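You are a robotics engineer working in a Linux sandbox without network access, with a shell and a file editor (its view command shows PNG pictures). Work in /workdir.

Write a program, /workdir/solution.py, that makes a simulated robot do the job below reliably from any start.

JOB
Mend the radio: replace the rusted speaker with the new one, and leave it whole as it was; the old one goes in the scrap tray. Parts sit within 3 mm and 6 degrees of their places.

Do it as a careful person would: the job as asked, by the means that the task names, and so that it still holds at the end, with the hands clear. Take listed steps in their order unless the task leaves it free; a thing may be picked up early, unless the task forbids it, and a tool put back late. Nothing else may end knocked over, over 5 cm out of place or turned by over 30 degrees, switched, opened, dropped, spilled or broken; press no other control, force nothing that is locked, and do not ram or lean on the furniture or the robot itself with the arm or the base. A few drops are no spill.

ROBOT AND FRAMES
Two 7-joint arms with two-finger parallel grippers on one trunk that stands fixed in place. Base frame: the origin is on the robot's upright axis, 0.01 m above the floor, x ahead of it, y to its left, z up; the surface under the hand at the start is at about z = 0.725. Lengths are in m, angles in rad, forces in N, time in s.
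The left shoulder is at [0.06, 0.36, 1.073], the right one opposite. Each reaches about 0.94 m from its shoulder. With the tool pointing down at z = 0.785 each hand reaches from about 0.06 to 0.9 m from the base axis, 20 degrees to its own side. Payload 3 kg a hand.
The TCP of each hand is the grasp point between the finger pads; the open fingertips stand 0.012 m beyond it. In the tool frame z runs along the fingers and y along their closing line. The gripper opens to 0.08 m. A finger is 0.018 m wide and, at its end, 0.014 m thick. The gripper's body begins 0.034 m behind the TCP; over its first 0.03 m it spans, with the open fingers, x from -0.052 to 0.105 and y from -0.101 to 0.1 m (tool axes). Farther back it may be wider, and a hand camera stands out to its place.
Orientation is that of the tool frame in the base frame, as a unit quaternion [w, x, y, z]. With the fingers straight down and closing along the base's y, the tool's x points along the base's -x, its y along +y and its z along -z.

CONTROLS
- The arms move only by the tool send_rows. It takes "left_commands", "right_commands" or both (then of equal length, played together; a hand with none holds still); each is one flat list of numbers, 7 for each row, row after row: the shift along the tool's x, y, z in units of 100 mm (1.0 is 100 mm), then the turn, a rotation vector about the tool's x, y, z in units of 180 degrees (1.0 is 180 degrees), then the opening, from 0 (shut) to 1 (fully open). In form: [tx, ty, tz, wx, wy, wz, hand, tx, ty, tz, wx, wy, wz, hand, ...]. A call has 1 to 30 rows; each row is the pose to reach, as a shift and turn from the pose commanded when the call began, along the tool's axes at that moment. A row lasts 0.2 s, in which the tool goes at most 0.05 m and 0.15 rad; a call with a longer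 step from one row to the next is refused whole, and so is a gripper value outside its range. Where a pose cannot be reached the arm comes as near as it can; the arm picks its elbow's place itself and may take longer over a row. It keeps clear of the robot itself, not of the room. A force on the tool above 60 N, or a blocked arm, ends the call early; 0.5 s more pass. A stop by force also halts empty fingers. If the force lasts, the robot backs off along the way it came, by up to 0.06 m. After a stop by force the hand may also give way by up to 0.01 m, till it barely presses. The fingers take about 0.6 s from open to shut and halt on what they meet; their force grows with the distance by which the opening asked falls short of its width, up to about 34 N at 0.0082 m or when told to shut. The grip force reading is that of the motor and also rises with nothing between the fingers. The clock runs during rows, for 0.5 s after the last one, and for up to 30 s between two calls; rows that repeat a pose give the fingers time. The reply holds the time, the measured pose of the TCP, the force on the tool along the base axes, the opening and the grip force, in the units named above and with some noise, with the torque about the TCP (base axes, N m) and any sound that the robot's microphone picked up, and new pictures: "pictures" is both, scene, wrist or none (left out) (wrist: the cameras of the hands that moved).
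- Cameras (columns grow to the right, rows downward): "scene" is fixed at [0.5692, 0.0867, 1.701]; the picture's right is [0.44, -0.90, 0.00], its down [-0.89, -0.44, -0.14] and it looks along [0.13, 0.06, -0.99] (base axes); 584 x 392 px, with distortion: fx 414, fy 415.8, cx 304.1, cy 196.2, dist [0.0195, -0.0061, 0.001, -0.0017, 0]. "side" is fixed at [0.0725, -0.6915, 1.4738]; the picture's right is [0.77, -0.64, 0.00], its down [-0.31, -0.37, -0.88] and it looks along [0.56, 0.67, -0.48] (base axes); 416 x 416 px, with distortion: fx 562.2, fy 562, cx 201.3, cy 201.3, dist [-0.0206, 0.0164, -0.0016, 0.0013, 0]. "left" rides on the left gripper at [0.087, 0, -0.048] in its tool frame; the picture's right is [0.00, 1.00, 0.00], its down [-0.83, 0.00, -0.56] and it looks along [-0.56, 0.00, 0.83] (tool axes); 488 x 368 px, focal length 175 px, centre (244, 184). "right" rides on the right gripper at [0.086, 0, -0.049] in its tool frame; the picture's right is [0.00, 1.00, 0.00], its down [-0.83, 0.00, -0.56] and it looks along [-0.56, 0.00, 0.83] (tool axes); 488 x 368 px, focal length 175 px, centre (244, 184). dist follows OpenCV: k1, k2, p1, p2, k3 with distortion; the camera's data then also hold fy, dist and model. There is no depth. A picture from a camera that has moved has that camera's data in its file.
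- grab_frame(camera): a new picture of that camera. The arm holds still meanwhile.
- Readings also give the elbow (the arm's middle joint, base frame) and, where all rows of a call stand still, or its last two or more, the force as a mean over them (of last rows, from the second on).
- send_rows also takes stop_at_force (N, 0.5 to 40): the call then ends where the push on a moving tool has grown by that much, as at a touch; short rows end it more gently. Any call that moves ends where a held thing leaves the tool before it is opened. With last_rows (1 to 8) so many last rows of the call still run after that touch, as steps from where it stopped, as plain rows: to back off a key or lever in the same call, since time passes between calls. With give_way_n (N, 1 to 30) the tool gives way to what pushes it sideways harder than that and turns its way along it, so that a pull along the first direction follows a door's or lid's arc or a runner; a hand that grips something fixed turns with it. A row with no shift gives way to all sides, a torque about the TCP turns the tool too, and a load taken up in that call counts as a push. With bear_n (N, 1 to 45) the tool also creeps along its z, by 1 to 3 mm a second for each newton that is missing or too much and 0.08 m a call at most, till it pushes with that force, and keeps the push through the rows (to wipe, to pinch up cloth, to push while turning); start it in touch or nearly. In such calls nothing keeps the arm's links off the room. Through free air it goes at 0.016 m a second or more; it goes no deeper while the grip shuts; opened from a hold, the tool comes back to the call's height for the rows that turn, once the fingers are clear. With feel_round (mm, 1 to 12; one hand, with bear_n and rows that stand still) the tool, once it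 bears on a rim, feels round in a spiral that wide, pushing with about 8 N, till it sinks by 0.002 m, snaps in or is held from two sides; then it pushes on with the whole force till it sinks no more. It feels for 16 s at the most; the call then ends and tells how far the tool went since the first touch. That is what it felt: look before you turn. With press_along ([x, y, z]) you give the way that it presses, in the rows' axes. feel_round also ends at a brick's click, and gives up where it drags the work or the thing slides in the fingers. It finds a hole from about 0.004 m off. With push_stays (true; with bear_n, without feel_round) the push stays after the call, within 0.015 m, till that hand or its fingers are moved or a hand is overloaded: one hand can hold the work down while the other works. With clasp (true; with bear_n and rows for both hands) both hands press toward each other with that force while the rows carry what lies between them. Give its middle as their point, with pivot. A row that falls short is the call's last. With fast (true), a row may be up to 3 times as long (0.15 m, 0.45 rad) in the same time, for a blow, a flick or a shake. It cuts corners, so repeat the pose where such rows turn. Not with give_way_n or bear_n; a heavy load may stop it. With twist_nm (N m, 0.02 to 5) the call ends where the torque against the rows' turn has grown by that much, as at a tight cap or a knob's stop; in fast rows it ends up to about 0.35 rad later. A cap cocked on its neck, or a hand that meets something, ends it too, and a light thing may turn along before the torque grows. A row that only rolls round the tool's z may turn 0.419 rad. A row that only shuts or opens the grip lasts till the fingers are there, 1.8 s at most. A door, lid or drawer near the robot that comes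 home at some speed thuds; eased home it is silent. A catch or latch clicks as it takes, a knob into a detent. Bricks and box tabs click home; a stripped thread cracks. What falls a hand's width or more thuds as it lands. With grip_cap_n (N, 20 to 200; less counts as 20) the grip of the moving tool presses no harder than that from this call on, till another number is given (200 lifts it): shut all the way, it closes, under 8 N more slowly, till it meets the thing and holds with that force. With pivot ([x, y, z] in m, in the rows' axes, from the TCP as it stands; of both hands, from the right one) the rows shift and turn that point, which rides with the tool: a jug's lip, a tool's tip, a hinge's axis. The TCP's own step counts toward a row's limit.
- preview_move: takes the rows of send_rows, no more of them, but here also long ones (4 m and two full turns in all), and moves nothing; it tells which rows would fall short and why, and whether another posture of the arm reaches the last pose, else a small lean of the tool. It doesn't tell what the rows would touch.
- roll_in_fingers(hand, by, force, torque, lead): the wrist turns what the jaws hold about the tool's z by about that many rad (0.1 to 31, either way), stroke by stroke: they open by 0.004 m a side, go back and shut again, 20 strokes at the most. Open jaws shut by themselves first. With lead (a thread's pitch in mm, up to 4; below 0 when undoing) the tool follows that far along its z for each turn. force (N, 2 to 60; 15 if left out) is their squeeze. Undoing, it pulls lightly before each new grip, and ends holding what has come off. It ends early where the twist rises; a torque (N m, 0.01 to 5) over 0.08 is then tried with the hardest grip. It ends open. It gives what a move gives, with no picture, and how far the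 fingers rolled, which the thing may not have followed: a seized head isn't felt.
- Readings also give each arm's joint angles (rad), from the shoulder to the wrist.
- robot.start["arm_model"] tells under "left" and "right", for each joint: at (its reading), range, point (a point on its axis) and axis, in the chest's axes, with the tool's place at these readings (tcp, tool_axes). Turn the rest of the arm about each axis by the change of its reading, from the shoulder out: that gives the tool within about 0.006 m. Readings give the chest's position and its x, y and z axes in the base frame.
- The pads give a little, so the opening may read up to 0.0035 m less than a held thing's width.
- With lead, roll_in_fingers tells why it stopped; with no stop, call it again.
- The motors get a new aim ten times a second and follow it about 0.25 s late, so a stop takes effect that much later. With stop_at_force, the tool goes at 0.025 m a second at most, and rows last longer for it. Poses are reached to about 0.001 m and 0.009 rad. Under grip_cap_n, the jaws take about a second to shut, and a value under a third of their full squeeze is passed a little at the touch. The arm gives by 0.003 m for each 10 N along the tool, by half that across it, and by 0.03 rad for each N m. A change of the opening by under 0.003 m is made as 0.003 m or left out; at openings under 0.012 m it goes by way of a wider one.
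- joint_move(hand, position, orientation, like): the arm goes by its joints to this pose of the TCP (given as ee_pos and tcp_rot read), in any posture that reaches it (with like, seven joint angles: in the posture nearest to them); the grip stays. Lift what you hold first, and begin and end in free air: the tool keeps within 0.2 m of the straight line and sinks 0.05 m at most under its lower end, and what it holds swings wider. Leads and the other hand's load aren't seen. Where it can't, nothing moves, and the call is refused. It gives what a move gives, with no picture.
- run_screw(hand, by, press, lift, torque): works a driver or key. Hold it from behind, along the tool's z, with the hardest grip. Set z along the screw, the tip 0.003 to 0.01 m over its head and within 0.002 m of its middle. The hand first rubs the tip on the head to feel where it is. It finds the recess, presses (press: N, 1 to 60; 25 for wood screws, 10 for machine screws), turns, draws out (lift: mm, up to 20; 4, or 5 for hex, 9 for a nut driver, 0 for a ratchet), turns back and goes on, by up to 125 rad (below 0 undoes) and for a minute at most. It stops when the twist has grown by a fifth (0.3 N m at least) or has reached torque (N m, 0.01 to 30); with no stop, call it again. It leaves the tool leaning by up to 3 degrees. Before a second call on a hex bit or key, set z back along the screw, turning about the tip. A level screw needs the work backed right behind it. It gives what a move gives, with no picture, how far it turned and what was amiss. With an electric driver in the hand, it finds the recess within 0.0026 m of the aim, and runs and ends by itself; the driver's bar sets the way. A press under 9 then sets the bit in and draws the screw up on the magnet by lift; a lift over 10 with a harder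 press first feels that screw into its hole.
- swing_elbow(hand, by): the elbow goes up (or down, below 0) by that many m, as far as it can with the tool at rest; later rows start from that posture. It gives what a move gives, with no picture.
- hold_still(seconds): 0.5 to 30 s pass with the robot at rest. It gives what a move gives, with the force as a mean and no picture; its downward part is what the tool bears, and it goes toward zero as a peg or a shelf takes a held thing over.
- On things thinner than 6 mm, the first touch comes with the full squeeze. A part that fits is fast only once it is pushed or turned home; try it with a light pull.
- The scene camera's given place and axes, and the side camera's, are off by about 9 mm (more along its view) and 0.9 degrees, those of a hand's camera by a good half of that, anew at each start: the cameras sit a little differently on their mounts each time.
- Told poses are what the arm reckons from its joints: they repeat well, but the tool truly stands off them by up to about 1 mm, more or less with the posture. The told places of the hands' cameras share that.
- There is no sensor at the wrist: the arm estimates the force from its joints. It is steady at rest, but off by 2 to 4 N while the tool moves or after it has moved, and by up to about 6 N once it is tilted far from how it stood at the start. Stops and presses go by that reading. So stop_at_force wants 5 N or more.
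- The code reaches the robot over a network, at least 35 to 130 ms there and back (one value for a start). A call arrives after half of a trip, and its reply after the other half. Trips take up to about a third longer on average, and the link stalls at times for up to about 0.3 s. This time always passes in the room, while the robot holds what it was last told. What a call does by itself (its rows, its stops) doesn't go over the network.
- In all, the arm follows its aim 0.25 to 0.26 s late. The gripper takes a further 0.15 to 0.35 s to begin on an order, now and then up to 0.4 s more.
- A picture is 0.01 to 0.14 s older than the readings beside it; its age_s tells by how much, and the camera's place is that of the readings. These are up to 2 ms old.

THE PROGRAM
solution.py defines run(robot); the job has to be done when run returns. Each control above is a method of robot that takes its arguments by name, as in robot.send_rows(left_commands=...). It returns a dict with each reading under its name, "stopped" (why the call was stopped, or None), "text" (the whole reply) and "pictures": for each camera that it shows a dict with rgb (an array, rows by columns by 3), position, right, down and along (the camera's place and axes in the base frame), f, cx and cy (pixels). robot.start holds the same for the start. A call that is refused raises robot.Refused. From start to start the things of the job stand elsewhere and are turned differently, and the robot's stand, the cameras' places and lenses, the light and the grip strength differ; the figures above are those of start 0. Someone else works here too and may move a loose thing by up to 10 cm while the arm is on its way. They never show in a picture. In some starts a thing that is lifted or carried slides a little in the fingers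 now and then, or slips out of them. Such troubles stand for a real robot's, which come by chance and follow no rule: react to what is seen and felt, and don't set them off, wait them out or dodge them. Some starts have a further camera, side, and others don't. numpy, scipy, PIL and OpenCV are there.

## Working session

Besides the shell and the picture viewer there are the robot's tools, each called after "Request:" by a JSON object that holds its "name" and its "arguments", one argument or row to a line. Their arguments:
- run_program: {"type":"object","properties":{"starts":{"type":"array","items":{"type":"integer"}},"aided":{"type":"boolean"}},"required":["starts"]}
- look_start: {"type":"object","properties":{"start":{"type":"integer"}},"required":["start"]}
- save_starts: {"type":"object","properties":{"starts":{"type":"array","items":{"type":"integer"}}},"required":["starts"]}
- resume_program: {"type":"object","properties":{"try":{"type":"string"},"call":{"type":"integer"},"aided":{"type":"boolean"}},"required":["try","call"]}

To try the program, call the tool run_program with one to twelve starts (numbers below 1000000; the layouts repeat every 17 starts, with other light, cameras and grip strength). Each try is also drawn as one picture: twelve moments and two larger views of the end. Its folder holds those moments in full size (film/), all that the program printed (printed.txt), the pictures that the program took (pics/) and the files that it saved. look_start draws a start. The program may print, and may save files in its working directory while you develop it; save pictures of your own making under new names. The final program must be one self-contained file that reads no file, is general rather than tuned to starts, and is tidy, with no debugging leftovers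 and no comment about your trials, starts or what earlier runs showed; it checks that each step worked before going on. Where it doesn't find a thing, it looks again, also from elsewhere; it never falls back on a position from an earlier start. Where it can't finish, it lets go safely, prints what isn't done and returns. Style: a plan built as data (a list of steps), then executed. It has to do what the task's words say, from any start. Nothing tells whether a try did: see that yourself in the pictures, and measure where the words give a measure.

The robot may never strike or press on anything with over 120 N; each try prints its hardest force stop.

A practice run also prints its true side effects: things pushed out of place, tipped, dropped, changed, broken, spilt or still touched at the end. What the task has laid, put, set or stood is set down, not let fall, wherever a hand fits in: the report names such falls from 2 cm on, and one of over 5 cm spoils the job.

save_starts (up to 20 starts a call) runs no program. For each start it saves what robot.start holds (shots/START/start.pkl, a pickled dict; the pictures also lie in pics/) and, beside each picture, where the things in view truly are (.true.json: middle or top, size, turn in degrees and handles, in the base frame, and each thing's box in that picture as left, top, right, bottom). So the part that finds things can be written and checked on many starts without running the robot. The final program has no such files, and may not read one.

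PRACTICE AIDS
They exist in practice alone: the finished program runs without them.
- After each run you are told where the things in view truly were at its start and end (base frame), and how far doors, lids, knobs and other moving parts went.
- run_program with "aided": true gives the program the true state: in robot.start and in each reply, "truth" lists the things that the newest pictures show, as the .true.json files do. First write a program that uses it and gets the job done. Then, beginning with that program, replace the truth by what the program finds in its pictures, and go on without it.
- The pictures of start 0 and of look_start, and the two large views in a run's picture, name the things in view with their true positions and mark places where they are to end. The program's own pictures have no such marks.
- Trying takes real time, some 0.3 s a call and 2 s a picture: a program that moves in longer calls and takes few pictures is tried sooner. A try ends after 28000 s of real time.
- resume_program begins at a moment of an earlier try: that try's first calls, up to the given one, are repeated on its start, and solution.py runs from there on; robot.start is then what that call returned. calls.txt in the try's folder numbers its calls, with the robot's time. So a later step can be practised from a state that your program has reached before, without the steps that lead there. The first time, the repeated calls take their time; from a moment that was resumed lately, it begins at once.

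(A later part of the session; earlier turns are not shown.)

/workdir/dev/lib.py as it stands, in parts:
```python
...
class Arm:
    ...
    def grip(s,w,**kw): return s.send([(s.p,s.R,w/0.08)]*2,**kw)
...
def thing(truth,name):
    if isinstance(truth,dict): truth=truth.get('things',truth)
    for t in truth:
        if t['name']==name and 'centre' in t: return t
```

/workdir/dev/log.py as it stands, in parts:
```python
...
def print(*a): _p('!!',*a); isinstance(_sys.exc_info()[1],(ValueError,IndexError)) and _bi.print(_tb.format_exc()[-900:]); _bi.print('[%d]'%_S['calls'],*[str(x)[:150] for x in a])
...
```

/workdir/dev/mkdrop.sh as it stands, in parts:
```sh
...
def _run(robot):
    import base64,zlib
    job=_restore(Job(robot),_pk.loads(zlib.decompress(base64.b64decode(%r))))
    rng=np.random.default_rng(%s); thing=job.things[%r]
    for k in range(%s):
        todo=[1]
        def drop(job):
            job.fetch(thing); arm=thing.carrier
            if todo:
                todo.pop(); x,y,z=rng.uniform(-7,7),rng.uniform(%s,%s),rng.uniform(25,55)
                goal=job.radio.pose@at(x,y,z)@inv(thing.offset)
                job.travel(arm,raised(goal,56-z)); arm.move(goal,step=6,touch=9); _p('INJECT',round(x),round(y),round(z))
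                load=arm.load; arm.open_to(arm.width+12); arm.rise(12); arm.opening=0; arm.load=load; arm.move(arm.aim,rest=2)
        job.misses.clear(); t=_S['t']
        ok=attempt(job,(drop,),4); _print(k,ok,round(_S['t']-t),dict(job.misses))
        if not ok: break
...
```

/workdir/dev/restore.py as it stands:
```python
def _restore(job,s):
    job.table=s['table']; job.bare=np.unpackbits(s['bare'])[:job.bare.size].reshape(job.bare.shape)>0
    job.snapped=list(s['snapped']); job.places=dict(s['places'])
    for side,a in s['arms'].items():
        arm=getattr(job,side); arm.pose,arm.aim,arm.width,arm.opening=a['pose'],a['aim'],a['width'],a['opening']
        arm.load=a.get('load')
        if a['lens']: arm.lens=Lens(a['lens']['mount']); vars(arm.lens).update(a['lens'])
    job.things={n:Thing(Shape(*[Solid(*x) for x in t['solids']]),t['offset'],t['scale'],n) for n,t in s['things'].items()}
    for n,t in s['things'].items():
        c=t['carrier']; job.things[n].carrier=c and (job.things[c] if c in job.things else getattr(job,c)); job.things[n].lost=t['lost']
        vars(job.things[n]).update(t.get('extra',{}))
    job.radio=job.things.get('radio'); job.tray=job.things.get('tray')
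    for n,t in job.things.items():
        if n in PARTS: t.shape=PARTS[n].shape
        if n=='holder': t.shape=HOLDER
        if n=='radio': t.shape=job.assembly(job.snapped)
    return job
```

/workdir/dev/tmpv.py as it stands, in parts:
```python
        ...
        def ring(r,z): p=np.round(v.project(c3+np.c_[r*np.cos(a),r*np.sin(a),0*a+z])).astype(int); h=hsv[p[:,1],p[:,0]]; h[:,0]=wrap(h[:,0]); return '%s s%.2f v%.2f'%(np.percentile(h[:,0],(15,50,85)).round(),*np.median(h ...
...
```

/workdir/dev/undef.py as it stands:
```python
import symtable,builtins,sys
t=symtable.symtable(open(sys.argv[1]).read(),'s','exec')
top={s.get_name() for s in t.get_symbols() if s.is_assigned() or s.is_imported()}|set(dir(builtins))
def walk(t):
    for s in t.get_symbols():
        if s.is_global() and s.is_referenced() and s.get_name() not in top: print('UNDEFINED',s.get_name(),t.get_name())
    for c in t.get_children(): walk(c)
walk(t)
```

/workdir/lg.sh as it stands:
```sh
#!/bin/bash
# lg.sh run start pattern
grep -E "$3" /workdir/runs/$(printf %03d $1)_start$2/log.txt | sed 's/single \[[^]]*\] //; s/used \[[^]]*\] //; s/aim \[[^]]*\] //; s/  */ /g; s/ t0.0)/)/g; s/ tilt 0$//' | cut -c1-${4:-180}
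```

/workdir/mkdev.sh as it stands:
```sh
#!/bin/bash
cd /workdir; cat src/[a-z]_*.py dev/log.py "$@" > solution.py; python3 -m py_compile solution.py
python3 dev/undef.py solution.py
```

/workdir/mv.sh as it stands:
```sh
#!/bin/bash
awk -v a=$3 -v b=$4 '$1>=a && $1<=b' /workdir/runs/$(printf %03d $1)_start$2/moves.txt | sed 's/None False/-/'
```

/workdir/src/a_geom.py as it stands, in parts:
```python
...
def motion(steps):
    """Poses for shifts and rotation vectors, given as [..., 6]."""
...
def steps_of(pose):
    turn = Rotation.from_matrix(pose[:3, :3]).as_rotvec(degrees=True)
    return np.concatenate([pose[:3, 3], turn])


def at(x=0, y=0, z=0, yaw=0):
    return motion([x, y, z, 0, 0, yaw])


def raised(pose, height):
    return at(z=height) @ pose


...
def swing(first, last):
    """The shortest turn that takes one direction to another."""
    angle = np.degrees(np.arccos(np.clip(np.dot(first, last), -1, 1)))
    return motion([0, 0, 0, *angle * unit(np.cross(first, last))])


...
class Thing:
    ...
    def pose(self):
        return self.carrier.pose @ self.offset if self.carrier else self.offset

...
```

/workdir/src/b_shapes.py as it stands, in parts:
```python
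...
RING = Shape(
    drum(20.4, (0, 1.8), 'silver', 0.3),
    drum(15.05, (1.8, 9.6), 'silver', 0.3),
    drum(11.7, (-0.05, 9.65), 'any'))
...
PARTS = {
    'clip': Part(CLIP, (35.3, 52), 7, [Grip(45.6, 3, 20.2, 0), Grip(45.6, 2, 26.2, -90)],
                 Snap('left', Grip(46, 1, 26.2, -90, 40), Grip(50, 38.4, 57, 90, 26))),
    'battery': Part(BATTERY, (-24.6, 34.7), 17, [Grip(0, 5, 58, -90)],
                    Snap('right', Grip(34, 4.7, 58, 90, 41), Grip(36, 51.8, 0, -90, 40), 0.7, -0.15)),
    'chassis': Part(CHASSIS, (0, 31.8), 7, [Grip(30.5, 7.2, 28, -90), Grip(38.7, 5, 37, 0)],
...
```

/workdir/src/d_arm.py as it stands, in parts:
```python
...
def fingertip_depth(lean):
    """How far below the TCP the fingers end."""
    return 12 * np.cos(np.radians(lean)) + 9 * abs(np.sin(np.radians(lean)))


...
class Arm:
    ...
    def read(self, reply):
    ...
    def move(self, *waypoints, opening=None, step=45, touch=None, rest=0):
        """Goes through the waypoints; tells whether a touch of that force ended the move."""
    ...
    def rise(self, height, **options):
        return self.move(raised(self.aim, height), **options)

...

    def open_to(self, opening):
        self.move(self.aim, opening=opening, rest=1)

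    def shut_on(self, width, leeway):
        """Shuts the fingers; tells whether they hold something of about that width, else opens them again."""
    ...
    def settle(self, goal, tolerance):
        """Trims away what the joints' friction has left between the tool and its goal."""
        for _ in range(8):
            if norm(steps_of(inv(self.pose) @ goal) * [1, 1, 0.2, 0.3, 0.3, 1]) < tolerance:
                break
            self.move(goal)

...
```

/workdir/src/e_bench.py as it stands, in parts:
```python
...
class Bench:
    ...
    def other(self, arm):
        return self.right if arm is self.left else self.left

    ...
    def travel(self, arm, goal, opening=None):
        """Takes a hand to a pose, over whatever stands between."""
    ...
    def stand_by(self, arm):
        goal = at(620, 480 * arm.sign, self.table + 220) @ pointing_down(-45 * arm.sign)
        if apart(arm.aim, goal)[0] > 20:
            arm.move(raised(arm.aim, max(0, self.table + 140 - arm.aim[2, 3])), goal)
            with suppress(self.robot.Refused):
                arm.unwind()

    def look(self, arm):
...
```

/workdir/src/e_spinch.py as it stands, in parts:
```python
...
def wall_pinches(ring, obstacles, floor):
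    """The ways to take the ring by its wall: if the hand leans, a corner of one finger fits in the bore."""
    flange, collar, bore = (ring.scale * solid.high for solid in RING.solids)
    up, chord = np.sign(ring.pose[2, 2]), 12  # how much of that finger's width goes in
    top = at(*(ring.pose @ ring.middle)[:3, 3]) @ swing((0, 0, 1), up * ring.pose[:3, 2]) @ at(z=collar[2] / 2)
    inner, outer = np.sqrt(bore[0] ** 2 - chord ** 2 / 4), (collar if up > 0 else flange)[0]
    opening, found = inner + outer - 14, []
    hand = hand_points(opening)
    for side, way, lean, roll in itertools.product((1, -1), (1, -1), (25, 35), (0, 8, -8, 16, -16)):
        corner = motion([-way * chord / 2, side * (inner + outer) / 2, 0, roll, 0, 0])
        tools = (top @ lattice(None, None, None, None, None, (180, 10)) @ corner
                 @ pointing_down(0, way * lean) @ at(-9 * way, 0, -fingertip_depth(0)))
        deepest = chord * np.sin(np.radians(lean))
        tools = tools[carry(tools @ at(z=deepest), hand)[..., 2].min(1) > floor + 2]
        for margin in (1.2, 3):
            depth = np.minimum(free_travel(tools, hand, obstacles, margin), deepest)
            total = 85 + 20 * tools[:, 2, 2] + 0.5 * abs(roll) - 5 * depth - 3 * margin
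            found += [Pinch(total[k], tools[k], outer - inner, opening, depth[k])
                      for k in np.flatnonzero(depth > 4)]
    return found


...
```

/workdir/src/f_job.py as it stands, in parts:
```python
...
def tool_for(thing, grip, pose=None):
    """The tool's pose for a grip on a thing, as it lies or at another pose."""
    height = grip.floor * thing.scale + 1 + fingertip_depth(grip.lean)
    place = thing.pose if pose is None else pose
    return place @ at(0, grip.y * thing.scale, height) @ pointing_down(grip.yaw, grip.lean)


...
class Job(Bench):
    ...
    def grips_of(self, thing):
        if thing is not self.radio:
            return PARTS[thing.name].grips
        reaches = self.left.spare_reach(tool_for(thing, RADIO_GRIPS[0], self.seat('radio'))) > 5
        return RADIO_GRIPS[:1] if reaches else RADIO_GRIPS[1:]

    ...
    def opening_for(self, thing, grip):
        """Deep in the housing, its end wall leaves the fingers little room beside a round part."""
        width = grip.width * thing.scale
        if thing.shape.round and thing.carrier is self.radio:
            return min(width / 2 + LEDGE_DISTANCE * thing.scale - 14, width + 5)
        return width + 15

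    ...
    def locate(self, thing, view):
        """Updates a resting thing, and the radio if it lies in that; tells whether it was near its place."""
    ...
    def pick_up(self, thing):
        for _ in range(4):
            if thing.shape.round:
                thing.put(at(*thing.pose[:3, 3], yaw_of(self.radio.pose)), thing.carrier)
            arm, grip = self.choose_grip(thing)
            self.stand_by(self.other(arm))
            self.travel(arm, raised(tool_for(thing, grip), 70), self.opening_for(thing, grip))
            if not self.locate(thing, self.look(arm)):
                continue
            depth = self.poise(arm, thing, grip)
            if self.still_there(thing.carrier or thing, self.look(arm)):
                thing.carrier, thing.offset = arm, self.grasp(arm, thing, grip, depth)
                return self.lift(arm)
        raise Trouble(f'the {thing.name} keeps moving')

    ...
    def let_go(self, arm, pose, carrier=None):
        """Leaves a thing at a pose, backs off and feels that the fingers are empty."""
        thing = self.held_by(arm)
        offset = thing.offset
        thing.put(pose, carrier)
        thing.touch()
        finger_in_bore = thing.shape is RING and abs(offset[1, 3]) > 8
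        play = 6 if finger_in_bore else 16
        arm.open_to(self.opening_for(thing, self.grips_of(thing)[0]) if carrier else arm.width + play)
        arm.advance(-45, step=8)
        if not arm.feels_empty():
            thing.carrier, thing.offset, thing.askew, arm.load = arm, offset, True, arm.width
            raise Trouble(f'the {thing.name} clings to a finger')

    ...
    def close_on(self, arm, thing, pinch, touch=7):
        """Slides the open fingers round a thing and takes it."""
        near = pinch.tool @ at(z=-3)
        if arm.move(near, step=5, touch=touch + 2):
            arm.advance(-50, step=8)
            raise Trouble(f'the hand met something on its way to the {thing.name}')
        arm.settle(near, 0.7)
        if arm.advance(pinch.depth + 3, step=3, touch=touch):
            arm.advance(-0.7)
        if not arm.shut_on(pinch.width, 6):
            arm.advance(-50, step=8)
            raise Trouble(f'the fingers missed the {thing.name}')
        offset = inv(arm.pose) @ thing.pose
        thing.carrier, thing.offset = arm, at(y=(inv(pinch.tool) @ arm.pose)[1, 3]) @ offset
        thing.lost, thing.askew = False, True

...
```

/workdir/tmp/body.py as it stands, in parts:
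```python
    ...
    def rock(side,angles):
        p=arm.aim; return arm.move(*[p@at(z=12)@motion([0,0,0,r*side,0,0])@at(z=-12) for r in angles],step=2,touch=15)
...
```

Request:
{"name": "resume_program", "arguments": {
  "try": "109_start3036",
  "call": 349,
  "aided": true
}}

```text
start 3036: the program ran to its end; ended at 908 s after 267 calls; force stops 0; side effects: mend case was pushed out of place; picture: runs/110_start3036/film.png
truly, at the start (base frame, m): new speaker middle [0.637, 0.04, 0.731], turned -89.0 degrees; radio chassis middle [0.79, 0.221, 0.772], turned -93.0 degrees; flat battery pack middle [0.789, 0.198, 0.774], turned -93.0 degrees; belt clip middle [0.792, 0.254, 0.788], turned -93.0 degrees; scrap tray top [0.701, 0.445, 0.729], turned -93.0 degrees; scrap tray middle [0.701, 0.445, 0.737], turned -93.0 degrees; radio housing middle [0.791, 0.271, 0.761], turned -93.0 degrees; log book middle [0.592, -0.26, 0.735], turned -89.0 degrees
truly, at the end (base frame, m): new speaker middle [0.58, 0.065, 0.731], turned -89.0 degrees; speaker retainer middle [0.624, 0.339, 0.73], turned 157.0 degrees; circuit board middle [0.7, 0.592, 0.73], turned -93.0 degrees; shield can middle [0.572, -0.006, 0.731], turned -93.0 degrees; radio chassis middle [0.614, 0.585, 0.735], turned -93.0 degrees; flat battery pack middle [0.636, -0.055, 0.733], turned -93.0 degrees; belt clip middle [0.587, 0.224, 0.731], turned -92.0 degrees; rusted speaker middle [0.655, 0.089, 0.734], turned -91.0 degrees; scrap tray top [0.701, 0.445, 0.729], turned -93.0 degrees; scrap tray middle [0.701, 0.445, 0.737], turned -93.0 degrees; radio housing middle [0.657, 0.168, 0.753], turned -93.0 degrees; yellow t-shirt middle [0.775, -0.398, 0.73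], its own corners (two of the hem, then the upper outer ends) [[0.999, -0.13, 0.727], [0.975, -0.627, 0.727], [0.633, -0.759, 0.728], [0.936, -0.108, 0.728]], the middle of its top edge [0.904, -0.492, 0.731], 61% lying open; log book middle [0.592, -0.26, 0.735], turned -89.0 degrees; torch middle [0.773, -0.749, 0.774], turned -93.0 degrees; radio service leaflet middle [1.013, 0.22, 0.866], turned -81.0 degrees; earpiece case middle [0.853, -0.743, 0.737], turned -93.0 degrees
0 s35 w3.4 plain; 1 s25 w3.1 plain; 2 s35 w2.8 plain; 3 s35 w3.1 plain; 4 s25 w3.1 plain; 5 s25 w3.1 plain; 6 s35 w3.1 -; 7 s35 w2.8 +; 8 s25 w3.1 plain; 9 s35 w3.1 +; 10 s35 w3.4 plain; 11 s35 w3.1 plain; 12 s35 w3.1 plain; 13 s35 w3.4 plain; 14 s35 w3.1 plain; 15 s35 w3.1 plain; 16 s25 w2.5 plain; 17 s25 w3.4 plain; 18 s25 w3.4 plain; 19 s25 w3.1 plain; 20 s35 w3.1 +; 21 s35 w3.1 plain; 22 s35 w3.4 +; 23 s25 w2.8 plain
calls 267 pics 0 sim 908 real 236
```

```bash
cd /workdir && python3 - <<'EOF'
p='src/f_job.py'
s=open(p).read()
s=s.replace('''        finger_in_bore = thing.shape is RING and abs(offset[1, 3]) > 8
        play = 6 if finger_in_bore else 16
        arm.open_to(self.opening_for(thing, self.grips_of(thing)[0]) if carrier else arm.width + play)
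''','''        if thing.shape is RING and abs(offset[1, 3]) > 8:  # held by its wall
            arm.open_to(arm.width + 6)
            arm.rock()
        else:
            arm.open_to(self.opening_for(thing, self.grips_of(thing)[0]) if carrier else arm.width + 16)
''')
open(p,'w').write(s)
p='src/d_arm.py'
s=open(p).read()
s=s.replace('''    def open_to(self, opening):
''','''    def rock(self):
        """Tips the hand to either side about its fingertips, to peel off what clings to a pad."""
        tips = at(z=fingertip_depth(0))
        self.move(*(self.aim @ tips @ motion([0, 0, 0, roll, 0, 0]) @ inv(tips) for roll in (10, -10, 0)),
                  step=2, touch=12)

    def open_to(self, opening):
''')
open(p,'w').write(s)
p='src/e_spinch.py'
s=open(p).read()
s=s.replace("total = 85 + 20 * tools[:, 2, 2] + 0.5 * abs(roll) - 5 * depth - 3 * margin","total = 85 + 20 * tools[:, 2, 2] + 0.5 * abs(roll) - 5 * np.minimum(depth, 5) - 3 * margin")
s=s.replace('''    top = at(*(ring.pose @ ring.middle)[:3, 3]) @ swing((0, 0, 1), up * ring.pose[:3, 2]) @ at(z=collar[2] / 2)
''','''    top = at(*(ring.pose @ ring.middle)[:3, 3]) @ swing((0, 0, 1), up * ring.pose[:3, 2]) @ ring.middle
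''')
open(p,'w').write(s)
EOF
dev/mkdrop.sh 102_start3036 211 ring 20 3
```

```text
(no output)
```

Request:
{"name": "resume_program", "arguments": {
  "try": "102_start3036",
  "call": 211,
  "aided": true
}}

```text
start 3036: the program ran to its end; ended at 491 s after 78 calls; force stops 0; side effects: mend case was pushed out of place; mend retainer is still touched; picture: runs/111_start3036/film.png
truly, at the start (base frame, m): new speaker middle [0.637, 0.04, 0.731], turned -89.0 degrees; radio chassis middle [0.79, 0.221, 0.772], turned -93.0 degrees; flat battery pack middle [0.789, 0.198, 0.774], turned -93.0 degrees; belt clip middle [0.792, 0.254, 0.788], turned -93.0 degrees; scrap tray top [0.701, 0.445, 0.729], turned -93.0 degrees; scrap tray middle [0.701, 0.445, 0.737], turned -93.0 degrees; radio housing middle [0.791, 0.271, 0.761], turned -93.0 degrees; log book middle [0.592, -0.26, 0.735], turned -89.0 degrees
truly, at the end (base frame, m): new speaker middle [0.58, 0.065, 0.731], turned -89.0 degrees; speaker retainer middle [0.659, 0.098, 0.736], turned -94.0 degrees; circuit board middle [0.7, 0.592, 0.73], turned -93.0 degrees; shield can middle [0.572, -0.006, 0.731], turned -93.0 degrees; radio chassis middle [0.614, 0.585, 0.735], turned -93.0 degrees; flat battery pack middle [0.636, -0.055, 0.733], turned -93.0 degrees; belt clip middle [0.587, 0.224, 0.731], turned -92.0 degrees; rusted speaker middle [0.659, 0.099, 0.734], turned -93.0 degrees; scrap tray top [0.701, 0.445, 0.729], turned -93.0 degrees; radio housing middle [0.661, 0.178, 0.753], turned -93.0 degrees; yellow t-shirt middle [0.775, -0.398, 0.73], its own corners (two of the hem, then the upper outer ends) [[0.999, -0.13, 0.727], [0.975, -0.627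, 0.727], [0.633, -0.759, 0.728], [0.936, -0.108, 0.728]], the middle of its top edge [0.904, -0.492, 0.731], 61% lying open; log book middle [0.592, -0.26, 0.735], turned -89.0 degrees; scrap tray middle [0.701, 0.445, 0.737], turned -93.0 degrees; torch middle [0.773, -0.749, 0.774], turned -93.0 degrees; radio service leaflet middle [1.013, 0.22, 0.866], turned -81.0 degrees; earpiece case middle [0.853, -0.743, 0.737], turned -93.0 degrees
[78] 0 False 491 {('grasp', 'ring'): 4}
calls 78 pics 24 sim 491 real 108
```

```bash
cd /workdir && ./lg.sh 111 3036 'ring|settle|!!' 150 | head -30; ./mv.sh 111 3036 1 12 | cut -c1-130; for r in 105 107; do ./lg.sh $r 3036 'ring|settle|!!' 150 | head -5; done
```

```text
 2 track v1 ring True (657.1 99.8 732.5 y-3.4) joint [-0.39 -0.16 0. ] e1.00 c0.39 e0.96 c0.65 TRUE d[ 0.1 -0.2 1. ] yaw+0.0
 8 settle left 4 [ 0.23 0.23 -0.1 -0.24 -0.34 -0.15] spare 145
 10 !! drop: a finger met something beside the ring
 21 lie v5 ring True c1.16 e0.97 g0.20 tilt 0 at [ -0. -30. 10.] alt c0.62 t180 TRUE d[-0.3 0.2 0.3] yaw+0.0
 21 found ring (656.7 99.2 731.7 y-3.3) TRUE d[-0.3 0.2 0.3] yaw+0.0
 21 rests ring True True
 23 track v6 ring True (656.9 99.1 732.5 y-3.3) joint [-0.24 -0.37 0. ] e1.00 c0.36 e0.94 c0.59 TRUE d[-0.1 0.1 1. ] yaw+0.0
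 25 settle left 0 [-0.27 -0.35 0.1 -0. -0.11 -0.18] spare 146
 27 !! drop: a finger met something beside the ring
 38 lie v10 ring True c1.17 e0.98 g0.20 tilt 0 at [ 0. -30. 10.] alt c0.58 t180 TRUE d[-0.5 -0.3 0.2] yaw+0.0
 38 found ring (657.5 98.7 731.7 y-3.3) TRUE d[-0.5 -0.3 0.2] yaw+0.0
 38 rests ring True True
 40 track v11 ring True (657.3 98.4 732.5 y-3.3) joint [-0.32 -0.44 -0. ] e1.00 c0.43 e0.93 c0.66 TRUE d[-0.7 -0.6 1. ] yaw+0.0
 43 settle left 1 [-0.18 0.04 0.2 0.12 0.11 0.21] spare 144
 45 !! drop: a finger met something beside the ring
 71 lie v22 ring True c1.16 e0.97 g0.21 tilt 0 at [ -0. -30. 10.] alt c0.61 t180 TRUE d[0. 0.2 0.2] yaw+0.0
 71 found ring (658.0 98.2 731.7 y-5.3) TRUE d[0. 0.2 0.2] yaw+0.0
 71 rests ring True True
 73 track v23 ring True (658.2 98.2 732.5 y-3.1) joint [-0.04 -0.14 0. ] e1.00 c0.42 e0.96 c0.64 TRUE d[0.2 0.2 1. ] yaw+0.0
 76 settle left 1 [-0.3 0.15 -0.2 0.11 -0. -0.01] spare 144
 78 !! drop: a finger met something beside the ring
 78 !! 0 False 491 {('grasp', 'ring'): 4}
1 left travel 14 - aim (657.8 99.5 817.1 y-3.2 t0.0) pose (658.2 99.4 817.0 y-3.1 t0.2) F -0 -1 -2.5 w 30.0 j 0.1 0.7 0.3
3 left poise 1 - aim (657.4 99.8 817.0 y-3.3 t0.0) pose (658.2 99.6 816.8 y-3.1 t0.2) F -0 -1 -2.8 w 30.0 j 0.1 0.7 0.3
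4 left poise 12 9 False aim (657.2 100.0 757.4 y-3.5 t0.1) pose (657.4 100.2 757.1 y-3.6 t0.3) F -1 -2 -1.7 w 30.0 j 0.1 0.8 0.3
5 left settle 1 - aim (657.2 100.0 757.5 y-3.5 t0.1) pose (657.5 100.2 757.4 y-3.6 t0.2) F -1 -2 -1.7 w 30.0 j 0.1 0.8 0.3
6 left settle 1 - aim (657.1 99.7 757.6 y-3.5 t0.1) pose (657.2 99.3 757.5 y-3.6 t0.2) F -1 -2 -1.4 w 30.0 j 0.1 0.8 0.3
7 left settle 1 - aim (657.1 99.7 757.6 y-3.5 t0.1) pose (657.2 99.2 757.5 y-3.6 t0.4) F -1 -2 -1.6 w 30.0 j 0.1 0.8 0.3
8 left settle 1 - aim (657.1 99.8 757.6 y-3.5 t0.1) pose (657.3 99.6 757.5 y-3.6 t0.4) F -1 -2 -1.7 w 30.0 j 0.1 0.8 0.3
10 left rise 4 7 True aim (657.1 99.8 753.3 y-3.5 t0.1) pose (657.9 99.8 753.3 y-3.6 t0.4) F -2 -2 -0.7 w 30.0 j 0.1 0.8 0.3
11 left rise 17 20 False aim (657.1 99.9 833.3 y-3.3 t0.2) pose (657.1 100.2 833.3 y-3.1 t0.4) F -1 -1 -0.9 w 30.0 j 0.1 0.7 0.3
12 left open_to 2 - aim (657.1 100.0 833.3 y-3.3 t0.2) pose (657.0 100.2 833.2 y-3.1 t0.4) F -1 -1 -0.8 w 0.0 j 0.1 0.7 0.3
 2 track v1 ring True (657.2 99.8 732.5 y-3.4) joint [-0.44 -0.15 -0. ] e1.00 c0.37 e0.96 c0.65 TRUE d[ 0.2 -0.2 1. ] yaw+0.0
 5 settle left 1 [ 0.07 -0.02 -0.3 0.12 0.11 -0.18] spare 145
 8 grasp ring left (0, 1.8, 30, 0, 0) dw -0.9 off [ 0.65 -0.45 0.3 ]
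 14 !! drop: the load slipped in the left hand
 25 lie v5 ring True c0.81 e0.95 g0.13 tilt 0 at [ 1. 3. 11.] alt c0.54 t180 TRUE d[-0. 0.2 -0.4] yaw+0.0 tilt 2
 2 track v1 ring True (657.1 99.8 732.5 y-3.4) joint [-0.39 -0.16 0. ] e1.00 c0.39 e0.96 c0.65 TRUE d[ 0.1 -0.2 1. ] yaw+0.0
 8 settle left 4 [ 0.23 0.23 -0.1 -0.24 -0.34 -0.15] spare 145
 11 grasp ring left (0, 1.8, 30, 0, 0) dw -0.6 off [ 0.8 -0.4 0.1]
 17 !! drop: the load slipped in the left hand
 28 lie v5 ring True c0.70 e0.92 g0.08 tilt 0 at [-9. -1. 10.] alt c0.40 t180 TRUE d[0. 0.2 0.4] yaw+0.0 tilt 8
```

```bash
cd /workdir && for d in runs/0[5-9]*_start* runs/10[0-2]_start*; do n=$(grep -c 'finger met something beside the \(ring\|old\|new\)' $d/printed.txt); [ $n -gt 0 ] && echo "$d $n $(grep -o 'beside the .*' $d/printed.txt | sort | uniq -c | tr '\n' ' ') $(grep -o ' s [01]\.[0-9]*' $d/log.txt 2>/dev/null | tail -1)"; done; echo; grep -l 'The radio is mended' runs/0[5-9]*/printed.txt runs/10*/printed.txt | wc -l; for d in runs/*; do [ -f $d/log.txt ] && grep -q 'grasp ring' $d/log.txt && echo "$(grep -o ' s [01]\.[0-9]*' $d/log.txt | tail -1 | cut -c4-8) ${d#runs/} $(grep -c 'beside the ring' $d/log.txt) $(grep -m1 'grasp ring' $d/log.txt | sed 's/.*dw/dw/; s/  */ /g')"; done | grep '^[01]\.' | sort | awk '{a[NR]=$0} END{for(i=1;i<=22;i++)print a[i]; print NR, a[NR]}'
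```

```text
runs/071_start291 3       3 beside the ring   s 0.9648
runs/100_start3024 2       2 beside the ring  

208
0.915 071_start290 0 dw -0.3 off [ 0.24 0.24 -0.26]
0.916 030_start120 0 dw -0.9 off [0.23 0.03 0.04]
0.917 053_start222 0 dw -0.5 off [-0.84 -0.05 -0.67]
0.917 058_start256 0 dw -0.6 off [-0.49 0.11 -0.47]
0.918 048_start205 0 dw -0.6 off [ 0.52 -0.06 0.02]
0.918 099_start3027 0 dw -0.7 off [-0.01 -0.06 0.21]
0.919 093_start273 0 dw -1.0 off [-0.01 0.02 0.51]
0.920 055_start239 0 dw -0.6 off [-0.18 -0.32 -0.5 ]
0.920 065_start273 0 dw -1.0 off [ 0.29 -0.14 -0.1 ]
0.935 036_start119 0 dw -0.9 off [0.18 0.15 0.17]
0.936 048_start214 2 dw -0.7 off [ 0.13 0.23 -0.54]
0.937 053_start221 0 dw -0.7 off [-0.57 0.11 -0.65]
0.937 058_start255 0 dw -0.7 off [-0.07 0.22 0.15]
0.937 065_start272 0 dw -0.9 off [-0.14 0. -0.35]
0.938 048_start204 0 dw -0.3 off [-0.4 -0.04 -0.46]
0.938 055_start238 0 dw -1.0 off [ 0.06 -0.17 0.24]
0.938 070_start282 0 dw -0.6 off [-0.36 -0.19 -0.16]
0.939 030_start129 0 dw -0.8 off [0.38 0.11 0.03]
0.939 071_start289 0 dw -1.1 off [-0.04 -0.14 0.53]
0.939 072_start289 0 dw -0.8 off [ 0.2 -0.48 -0.56]
0.940 031_start112 0 dw -0.5 off [-0.07 0.75 -0.68]
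0.940 059_start265 0 dw -0.5 off [ 0.46 0.35 -0.08]
154 1.056 080_start2001 0 dw -0.9 off [0.25 0.93 0.21]
```

```bash
cd /workdir && python3 - <<'EOF' > tmp/res.py
import base64,zlib
b=base64.b64encode(zlib.compress(open('runs/102_start3036/s211.pkl','rb').read())).decode()
print(open('dev/restore.py').read())
print('''
def _run(robot):
    import base64,zlib
    job=_restore(Job(robot),_pk.loads(zlib.decompress(base64.b64decode(%r))))
    thing=job.things['ring']; arm=job.left; grip=PARTS['ring'].grips[0]
    for extra in (0,4):
        o=job.opening_for(thing,grip)
        job.travel(arm, raised(tool_for(thing, grip), 70), 50); arm.open_to(o+extra)
        job.locate(thing, job.look(arm)); out=[]
        depth = (thing.shape.high[2] - grip.floor) * thing.scale + 3
        base=raised(tool_for(thing,grip),depth)@at(y=extra/2)
        for side in (0,.3,-.3,.6,-.6,.9,-.9,1.2,-1.2,1.6,-1.6,0):
            goal=base@at(y=side); arm.move(goal,step=5); arm.settle(goal,0.4)
            t=arm.rise(-depth,step=3,touch=7); s=steps_of(inv(base)@arm.pose)
            out.append('%%.1f/%%.2f:%%s'%%(side,s[1],'ok' if s[2]>depth-2.5 else '%%.1f'%%s[2]))
            arm.rise(s[2],step=5)
        _bi.print(o+extra,arm.width,*out)
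'''%b)
EOF
./mkdev.sh tmp/res.py
```

```text
(no output)
```

Request:
{"name": "resume_program", "arguments": {
  "try": "102_start3036",
  "call": 211,
  "aided": true
}}

```text
start 3036: the program ran to its end; ended at 474 s after 126 calls; force stops 0; side effects: mend case was pushed out of place; picture: runs/112_start3036/film.png
truly, at the start (base frame, m): new speaker middle [0.637, 0.04, 0.731], turned -89.0 degrees; radio chassis middle [0.79, 0.221, 0.772], turned -93.0 degrees; flat battery pack middle [0.789, 0.198, 0.774], turned -93.0 degrees; belt clip middle [0.792, 0.254, 0.788], turned -93.0 degrees; scrap tray top [0.701, 0.445, 0.729], turned -93.0 degrees; scrap tray middle [0.701, 0.445, 0.737], turned -93.0 degrees; radio housing middle [0.791, 0.271, 0.761], turned -93.0 degrees; log book middle [0.592, -0.26, 0.735], turned -89.0 degrees
truly, at the end (base frame, m): new speaker middle [0.58, 0.065, 0.731], turned -89.0 degrees; speaker retainer middle [0.663, 0.098, 0.736], turned -93.0 degrees; circuit board middle [0.7, 0.592, 0.73], turned -93.0 degrees; shield can middle [0.572, -0.006, 0.731], turned -93.0 degrees; radio chassis middle [0.614, 0.585, 0.735], turned -93.0 degrees; flat battery pack middle [0.636, -0.055, 0.733], turned -93.0 degrees; belt clip middle [0.587, 0.224, 0.731], turned -92.0 degrees; rusted speaker middle [0.663, 0.097, 0.734], turned -92.0 degrees; scrap tray top [0.701, 0.445, 0.729], turned -93.0 degrees; radio housing middle [0.663, 0.176, 0.753], turned -92.0 degrees; yellow t-shirt middle [0.775, -0.398, 0.73], its own corners (two of the hem, then the upper outer ends) [[0.999, -0.13, 0.727], [0.975, -0.627, 0.727], [0.633, -0.759, 0.728], [0.936, -0.108, 0.728]], the middle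 of its top edge [0.904, -0.492, 0.731], 61% lying open; log book middle [0.592, -0.26, 0.735], turned -89.0 degrees; scrap tray middle [0.701, 0.445, 0.737], turned -93.0 degrees; torch middle [0.773, -0.749, 0.774], turned -93.0 degrees; radio service leaflet middle [1.013, 0.22, 0.866], turned -81.0 degrees; earpiece case middle [0.853, -0.743, 0.737], turned -93.0 degrees
30.50031757986153 30.0 0.0/0.22:5.4 0.3/0.81:ok -0.3/-0.34:ok 0.6/1.11:ok -0.6/-0.70:4.5 0.9/1.10:4.4 -0.9/-0.98:4.2 1.2/0.30:ok -1.2/-1.08:4.1 1.6/1.01:4.1 -1.6/-1.69:ok 0.0/-0.10:4.3
34.50031757986153 33.9 0.0/0.44:ok 0.3/0.49:4.3 -0.3/-0.23:ok 0.6/0.99:ok -0.6/-0.13:ok 0.9/1.41:4.2 -0.9/-0.42:ok 1.2/0.88:4.2 -1.2/-0.91:ok 1.6/1.49:4.2 -1.6/-1.52:ok 0.0/0.14:ok
calls 126 pics 2 sim 474 real 89
```

```bash
cd /workdir && sed -i 's/for extra in (0,4):/for extra in (8,8,8):/; s/for side in (0,.3,.*/for side in (-.5,-1,-1.3,-1.6,-1.9,-2.2,-2.6):/' tmp/res.py && sed -i "s/_bi.print(o+extra,arm.width,\*out)/_bi.print(round(o+extra,1),arm.width,steps_of(thing.offset)[:2],_f(job.radio.pose),*out)/" tmp/res.py && sed -i 's/job.locate(thing, job.look(arm)); out/thing.touch(); job.locate(thing, job.look(arm)); out/' tmp/res.py && ./mkdev.sh tmp/res.py
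```

```text
(no output)
```

Request:
{"name": "resume_program", "arguments": {
  "try": "102_start3036",
  "call": 211,
  "aided": true
}}

```text
start 3036: the program ran to its end; ended at 468 s after 117 calls; force stops 0; side effects: mend case was pushed out of place; picture: runs/113_start3036/film.png
truly, at the start (base frame, m): new speaker middle [0.637, 0.04, 0.731], turned -89.0 degrees; radio chassis middle [0.79, 0.221, 0.772], turned -93.0 degrees; flat battery pack middle [0.789, 0.198, 0.774], turned -93.0 degrees; belt clip middle [0.792, 0.254, 0.788], turned -93.0 degrees; scrap tray top [0.701, 0.445, 0.729], turned -93.0 degrees; scrap tray middle [0.701, 0.445, 0.737], turned -93.0 degrees; radio housing middle [0.791, 0.271, 0.761], turned -93.0 degrees; log book middle [0.592, -0.26, 0.735], turned -89.0 degrees
truly, at the end (base frame, m): new speaker middle [0.58, 0.065, 0.731], turned -89.0 degrees; speaker retainer middle [0.657, 0.096, 0.736], turned -94.0 degrees; circuit board middle [0.7, 0.592, 0.73], turned -93.0 degrees; shield can middle [0.572, -0.006, 0.731], turned -93.0 degrees; radio chassis middle [0.614, 0.585, 0.735], turned -93.0 degrees; flat battery pack middle [0.636, -0.055, 0.733], turned -93.0 degrees; belt clip middle [0.587, 0.224, 0.731], turned -92.0 degrees; rusted speaker middle [0.657, 0.096, 0.734], turned -94.0 degrees; scrap tray top [0.701, 0.445, 0.729], turned -93.0 degrees; radio housing middle [0.661, 0.174, 0.753], turned -94.0 degrees; yellow t-shirt middle [0.775, -0.398, 0.73], its own corners (two of the hem, then the upper outer ends) [[0.999, -0.13, 0.727], [0.975, -0.627, 0.727], [0.633, -0.759, 0.728], [0.936, -0.108, 0.728]], the middle of its top edge [0.904, -0.492, 0.731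], 61% lying open; log book middle [0.592, -0.26, 0.735], turned -89.0 degrees; scrap tray middle [0.701, 0.445, 0.737], turned -93.0 degrees; torch middle [0.773, -0.749, 0.774], turned -93.0 degrees; radio service leaflet middle [1.013, 0.22, 0.866], turned -81.0 degrees; earpiece case middle [0.853, -0.743, 0.737], turned -93.0 degrees
38.5 38.1 [ -0.51 -29.62] (659.5 129.4 725.9 y-3.3 t0.0) -0.5/0.19:ok -1.0/-1.00:ok -1.3/-0.87:ok -1.6/-1.30:ok -1.9/-1.60:ok -2.2/-1.87:ok -2.6/-3.14:4.5
38.5 38.1 [ -0.48 -29.61] (659.9 128.2 725.9 y-3.5 t0.0) -0.5/-0.85:ok -1.0/-0.96:ok -1.3/-1.24:ok -1.6/-1.74:ok -1.9/-2.16:ok -2.2/-2.16:ok -2.6/-2.03:ok
38.5 38.1 [ -0.48 -29.56] (659.6 126.1 725.9 y-3.6 t0.0) -0.5/-0.96:ok -1.0/-1.53:ok -1.3/-1.55:ok -1.6/-1.42:ok -1.9/-1.59:ok -2.2/-2.44:ok -2.6/-2.92:ok
calls 117 pics 3 sim 468 real 71
```

```bash
cd /workdir && python3 - <<'EOF'
p='src/f_job.py'
s=open(p).read()
s=s.replace('''            self.stand_by(self.other(arm))
            self.travel(arm, raised(tool_for(thing, grip), 70), self.opening_for(thing, grip))
''','''            wider = 2 if self.misses['grasp', thing.name] else 0
            self.stand_by(self.other(arm))
            self.travel(arm, raised(tool_for(thing, grip), 70), self.opening_for(thing, grip) + wider)
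''')
open(p,'w').write(s)
EOF
sed -i "s/job.misses.clear(); t=/job.misses.clear(); job.misses['grasp',thing.name]=int(k==0); t=/; s/(drop,),4)/(drop,),6)/" dev/mkdrop.sh
dev/mkdrop.sh 102_start3036 211 ring 20 3
```

```text
(no output)
```

Request:
{"name": "resume_program", "arguments": {
  "try": "102_start3036",
  "call": 211,
  "aided": true
}}

```text
start 3036: the program ran to its end; ended at 525 s after 74 calls; force stops 0; side effects: mend case was pushed out of place; picture: runs/114_start3036/film.png
truly, at the start (base frame, m): new speaker middle [0.637, 0.04, 0.731], turned -89.0 degrees; radio chassis middle [0.79, 0.221, 0.772], turned -93.0 degrees; flat battery pack middle [0.789, 0.198, 0.774], turned -93.0 degrees; belt clip middle [0.792, 0.254, 0.788], turned -93.0 degrees; scrap tray top [0.701, 0.445, 0.729], turned -93.0 degrees; scrap tray middle [0.701, 0.445, 0.737], turned -93.0 degrees; radio housing middle [0.791, 0.271, 0.761], turned -93.0 degrees; log book middle [0.592, -0.26, 0.735], turned -89.0 degrees
truly, at the end (base frame, m): new speaker middle [0.58, 0.065, 0.731], turned -89.0 degrees; speaker retainer middle [0.636, 0.112, 0.75], turned -95.0 degrees; circuit board middle [0.7, 0.592, 0.73], turned -93.0 degrees; shield can middle [0.572, -0.006, 0.731], turned -93.0 degrees; radio chassis middle [0.614, 0.585, 0.735], turned -93.0 degrees; flat battery pack middle [0.636, -0.055, 0.733], turned -93.0 degrees; belt clip middle [0.587, 0.224, 0.731], turned -92.0 degrees; rusted speaker middle [0.658, 0.1, 0.734], turned -93.0 degrees; scrap tray top [0.701, 0.445, 0.729], turned -93.0 degrees; radio housing middle [0.661, 0.179, 0.753], turned -93.0 degrees; yellow t-shirt middle [0.775, -0.398,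 0.73], its own corners (two of the hem, then the upper outer ends) [[0.999, -0.13, 0.727], [0.975, -0.627, 0.727], [0.633, -0.759, 0.728], [0.936, -0.108, 0.728]], the middle of its top edge [0.904, -0.492, 0.731], 61% lying open; log book middle [0.592, -0.26, 0.735], turned -89.0 degrees; scrap tray middle [0.701, 0.445, 0.737], turned -93.0 degrees; torch middle [0.773, -0.749, 0.774], turned -93.0 degrees; radio service leaflet middle [1.013, 0.22, 0.866], turned -81.0 degrees; earpiece case middle [0.853, -0.743, 0.737], turned -93.0 degrees
[74] 0 False 524 {('grasp', 'ring'): 1, ('pinch', 'ring'): 3}
calls 74 pics 11 sim 524 real 158
```

```bash
cd /workdir && ./lg.sh 114 3036 'grasp|INJECT|lie|PINCH|pinched|LAID|!!|let_go' 150; ./mv.sh 114 3036 24 40 | grep -v 'travel\|right'| cut -c1-130; ls runs/114_start3036/pics | grep png | tail -3
```

```text
 7 grasp ring left (0, 1.8, 30, 0, 0) dw -0.9 off [ 0.49 -1.2 0.2 ]
 10 INJECT -6 -26 49
 13 !! drop: the load slipped in the left hand
 24 lie v5 ring True c0.52 e0.98 g0.12 tilt 95 at [-22. -20. 26.] alt c0.25 t84 TRUE d[-0.1 -0. 1.4] yaw+0.0 tilt 95
 25 PINCH left ring cost 28 (641.7 110.4 763.6 y-2.0 t1.9) w28.4 o42.4 d9.0
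 30 !! drop: the fingers missed the ring
 32 !! drop: something came up with the left hand
 37 !! drop: something came up with the left hand
 51 lie v8 ring True c0.51 e0.97 g0.14 tilt 90 at [-23. -16. 24.] alt c0.35 t81 TRUE d[-0.9 -0.2 -0.1] yaw+0.0 tilt 94
 52 PINCH left ring cost 26 (641.0 114.5 761.9 y-3.4) w28.4 o42.4 d8.2
 57 !! drop: the fingers missed the ring
 68 lie v11 ring True c0.50 e0.95 g0.14 tilt 90 at [-23. -19. 24.] alt c0.32 t81 TRUE d[-1.5 0.5 0.1] yaw+0.0 tilt 94
 69 PINCH left ring cost 26 (640.3 111.3 762.1 y-2.6) w28.4 o42.4 d8.4
 74 !! drop: the fingers missed the ring
 74 !! 0 False 524 {('grasp', 'ring'): 1, ('pinch', 'ring'): 3}
26 left close_on 11 9 False aim (641.7 110.3 766.6 y-2.1 t2.0) pose (641.9 110.4 766.6 y-2.2 t2.2) F -1 -1 0.5 w 42.0 j 0.2 0.7 0.
27 left advance 5 7 False aim (641.7 110.7 754.6 y-2.1 t2.0) pose (641.7 110.5 754.7 y-2.1 t2.2) F -2 -1 -0.1 w 42.0 j 0.2 0.8 0.2
28 left open_to 2 - aim (641.7 110.6 754.7 y-2.1 t2.1) pose (641.7 110.4 754.7 y-2.1 t2.2) F -2 -1 -0.4 w 36.4 j 0.2 0.8 0.2
29 left open_to 2 - aim (641.7 110.5 754.7 y-2.1 t2.1) pose (641.7 110.4 754.7 y-2.1 t2.2) F -2 -1 -0.1 w 42.3 j 0.2 0.8 0.2
30 left advance 7 - aim (641.5 108.9 804.5 y-2.1 t2.1) pose (641.4 109.3 804.3 y-2.1 t2.1) F -1 -0 -0.9 w 42.3 j 0.2 0.7 0.3
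31 left rise 9 20 False aim (641.5 109.0 846.0 y-2.1 t2.1) pose (641.4 109.4 846.3 y-2.1 t2.2) F -2 -1 -2.1 w 42.3 j 0.1 0.6 0.3
32 left open_to 2 - aim (641.4 109.2 846.1 y-2.1 t2.1) pose (641.4 109.5 846.2 y-2.1 t2.2) F -2 -1 -2.0 w 36.4 j 0.1 0.6 0.3
33 left open_to 2 - aim (641.4 109.3 846.1 y-2.1 t2.2) pose (641.4 109.5 846.2 y-2.1 t2.2) F -2 -1 -2.1 w 36.4 j 0.1 0.6 0.3
34 left rise 25 7 True aim (641.4 109.3 755.2 y-2.1 t2.2) pose (641.6 108.6 755.2 y-2.1 t2.1) F 0 -0 0.0 w 36.1 j 0.2 0.8 0.2
35 left open_to 2 - aim (641.5 109.1 755.2 y-2.1 t2.2) pose (641.7 108.6 755.2 y-2.1 t2.2) F 0 0 -0.6 w 44.2 j 0.2 0.8 0.2
36 left rise 16 20 False aim (641.5 109.1 835.2 y-2.1 t2.1) pose (641.6 109.1 835.1 y-2.1 t2.1) F -2 -2 0.2 w 44.2 j 0.2 0.6 0.3
37 left open_to 2 - aim (641.6 109.0 835.1 y-2.1 t2.1) pose (641.6 108.9 835.0 y-2.1 t2.1) F -2 -2 0.3 w 36.4 j 0.2 0.6 0.3
38 left open_to 2 - aim (641.6 109.0 835.1 y-2.1 t2.1) pose (641.6 108.9 835.0 y-2.1 t2.1) F -2 -2 0.4 w 36.4 j 0.2 0.6 0.3
39 left rise 22 7 True aim (641.6 109.0 755.6 y-2.1 t2.1) pose (642.7 108.1 755.6 y-2.1 t2.1) F -1 0 0.2 w 36.1 j 0.2 0.8 0.2
40 left open_to 2 - aim (641.5 108.9 755.5 y-2.1 t2.1) pose (641.5 108.6 755.3 y-2.1 t2.1) F -0 0 0.0 w 44.2 j 0.2 0.8 0.2
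319_left.png
321_left.png
323_left.png
```

```bash
cd /workdir && python3 - <<'EOF'
p='src/f_job.py'
s=open(p).read()
s=s.replace('''        if not arm.shut_on(pinch.width, 6):
''','''        leeway = 12 if thing.shape is RING else 6  # the fingers may meet its flange instead of its collar
        if not arm.shut_on(pinch.width, leeway):
''')
open(p,'w').write(s)
EOF
dev/mkdrop.sh 102_start3036 211 ring 20 3
```

```text
(no output)
```

Request:
{"name": "resume_program", "arguments": {
  "try": "102_start3036",
  "call": 211,
  "aided": true
}}

```text
start 3036: the program ran to its end; ended at 2074 s after 889 calls; force stops 0; side effects: mend case was pushed out of place; mend retainer is still touched; picture: runs/115_start3036/film.png
truly, at the start (base frame, m): new speaker middle [0.637, 0.04, 0.731], turned -89.0 degrees; radio chassis middle [0.79, 0.221, 0.772], turned -93.0 degrees; flat battery pack middle [0.789, 0.198, 0.774], turned -93.0 degrees; belt clip middle [0.792, 0.254, 0.788], turned -93.0 degrees; scrap tray top [0.701, 0.445, 0.729], turned -93.0 degrees; scrap tray middle [0.701, 0.445, 0.737], turned -93.0 degrees; radio housing middle [0.791, 0.271, 0.761], turned -93.0 degrees; log book middle [0.592, -0.26, 0.735], turned -89.0 degrees
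truly, at the end (base frame, m): new speaker middle [0.58, 0.065, 0.731], turned -89.0 degrees; speaker retainer middle [0.601, 0.377, 0.742], turned -166.0 degrees; circuit board middle [0.7, 0.592, 0.73], turned -93.0 degrees; shield can middle [0.572, -0.006, 0.731], turned -93.0 degrees; radio chassis middle [0.614, 0.585, 0.735], turned -93.0 degrees; flat battery pack middle [0.636, -0.055, 0.733], turned -93.0 degrees; belt clip middle [0.588, 0.219, 0.731], turned -93.0 degrees; rusted speaker middle [0.667, 0.102, 0.734], turned -109.0 degrees; scrap tray top [0.701, 0.445, 0.729], turned -93.0 degrees; scrap tray middle [0.701, 0.445, 0.737], turned -93.0 degrees; radio housing middle [0.668, 0.181, 0.753], turned -92.0 degrees; yellow t-shirt middle [0.775, -0.398, 0.73], its own corners (two of the hem, then the upper outer ends) [[0.999, -0.13, 0.727], [0.975, -0.627, 0.727], [0.633, -0.759, 0.728], [0.936, -0.108, 0.728]], the middle of its top edge [0.904, -0.492, 0.731], 61% lying open; log book middle [0.592, -0.26, 0.735], turned -89.0 degrees; torch middle [0.773, -0.749, 0.774], turned -93.0 degrees; earpiece case middle [0.853, -0.743, 0.737], turned -93.0 degrees; radio service leaflet middle [1.013, 0.22, 0.866], turned -81.0 degrees
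[51] 0 True 439 {('grasp', 'ring'): 1, ('pinch', 'ring'): 1}
[94] 1 True 84 {('grasp', 'ring'): 0, ('pinch', 'ring'): 1}
[121] 2 True 46 {('grasp', 'ring'): 0}
[164] 3 True 84 {('grasp', 'ring'): 0, ('pinch', 'ring'): 1}
[207] 4 True 84 {('grasp', 'ring'): 0, ('pinch', 'ring'): 1}
[251] 5 True 87 {('grasp', 'ring'): 0, ('pinch', 'ring'): 1}
[294] 6 True 88 {('grasp', 'ring'): 0, ('pinch', 'ring'): 1}
[337] 7 True 85 {('grasp', 'ring'): 0, ('pinch', 'ring'): 1}
[396] 8 True 123 {('grasp', 'ring'): 0, ('pinch', 'ring'): 2}
[440] 9 True 85 {('grasp', 'ring'): 0, ('pinch', 'ring'): 1}
[483] 10 True 83 {('grasp', 'ring'): 0, ('pinch', 'ring'): 1}
[526] 11 True 82 {('grasp', 'ring'): 0, ('pinch', 'ring'): 1}
[570] 12 True 82 {('grasp', 'ring'): 0, ('pinch', 'ring'): 1}
[614] 13 True 88 {('grasp', 'ring'): 0, ('pinch', 'ring'): 1}
[659] 14 True 86 {('grasp', 'ring'): 0, ('pinch', 'ring'): 1}
[717] 15 True 106 {('grasp', 'ring'): 0, ('pinch', 'ring'): 1}
[760] 16 True 84 {('grasp', 'ring'): 0, ('pinch', 'ring'): 1}
[803] 17 True 87 {('grasp', 'ring'): 0, ('pinch', 'ring'): 1}
[846] 18 True 86 {('grasp', 'ring'): 0, ('pinch', 'ring'): 1}
[889] 19 True 84 {('grasp', 'ring'): 0, ('pinch', 'ring'): 1}
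calls 889 pics 183 sim 2074 real 1325
```

```bash
cd /workdir; ./lg.sh 115 3036 '!!' 100 | grep -v 'slipped\|True' ; ./lg.sh 115 3036 'PINCH' 150 | grep -o ' w[0-9.]*' | sort | uniq -c; dev/mkdrop.sh 102_start3036 226 'old speaker' 14 4 -36 30
```

```text
 31 !! drop: the fingers missed the ring
      1  w28.4
     19  w4.9
```

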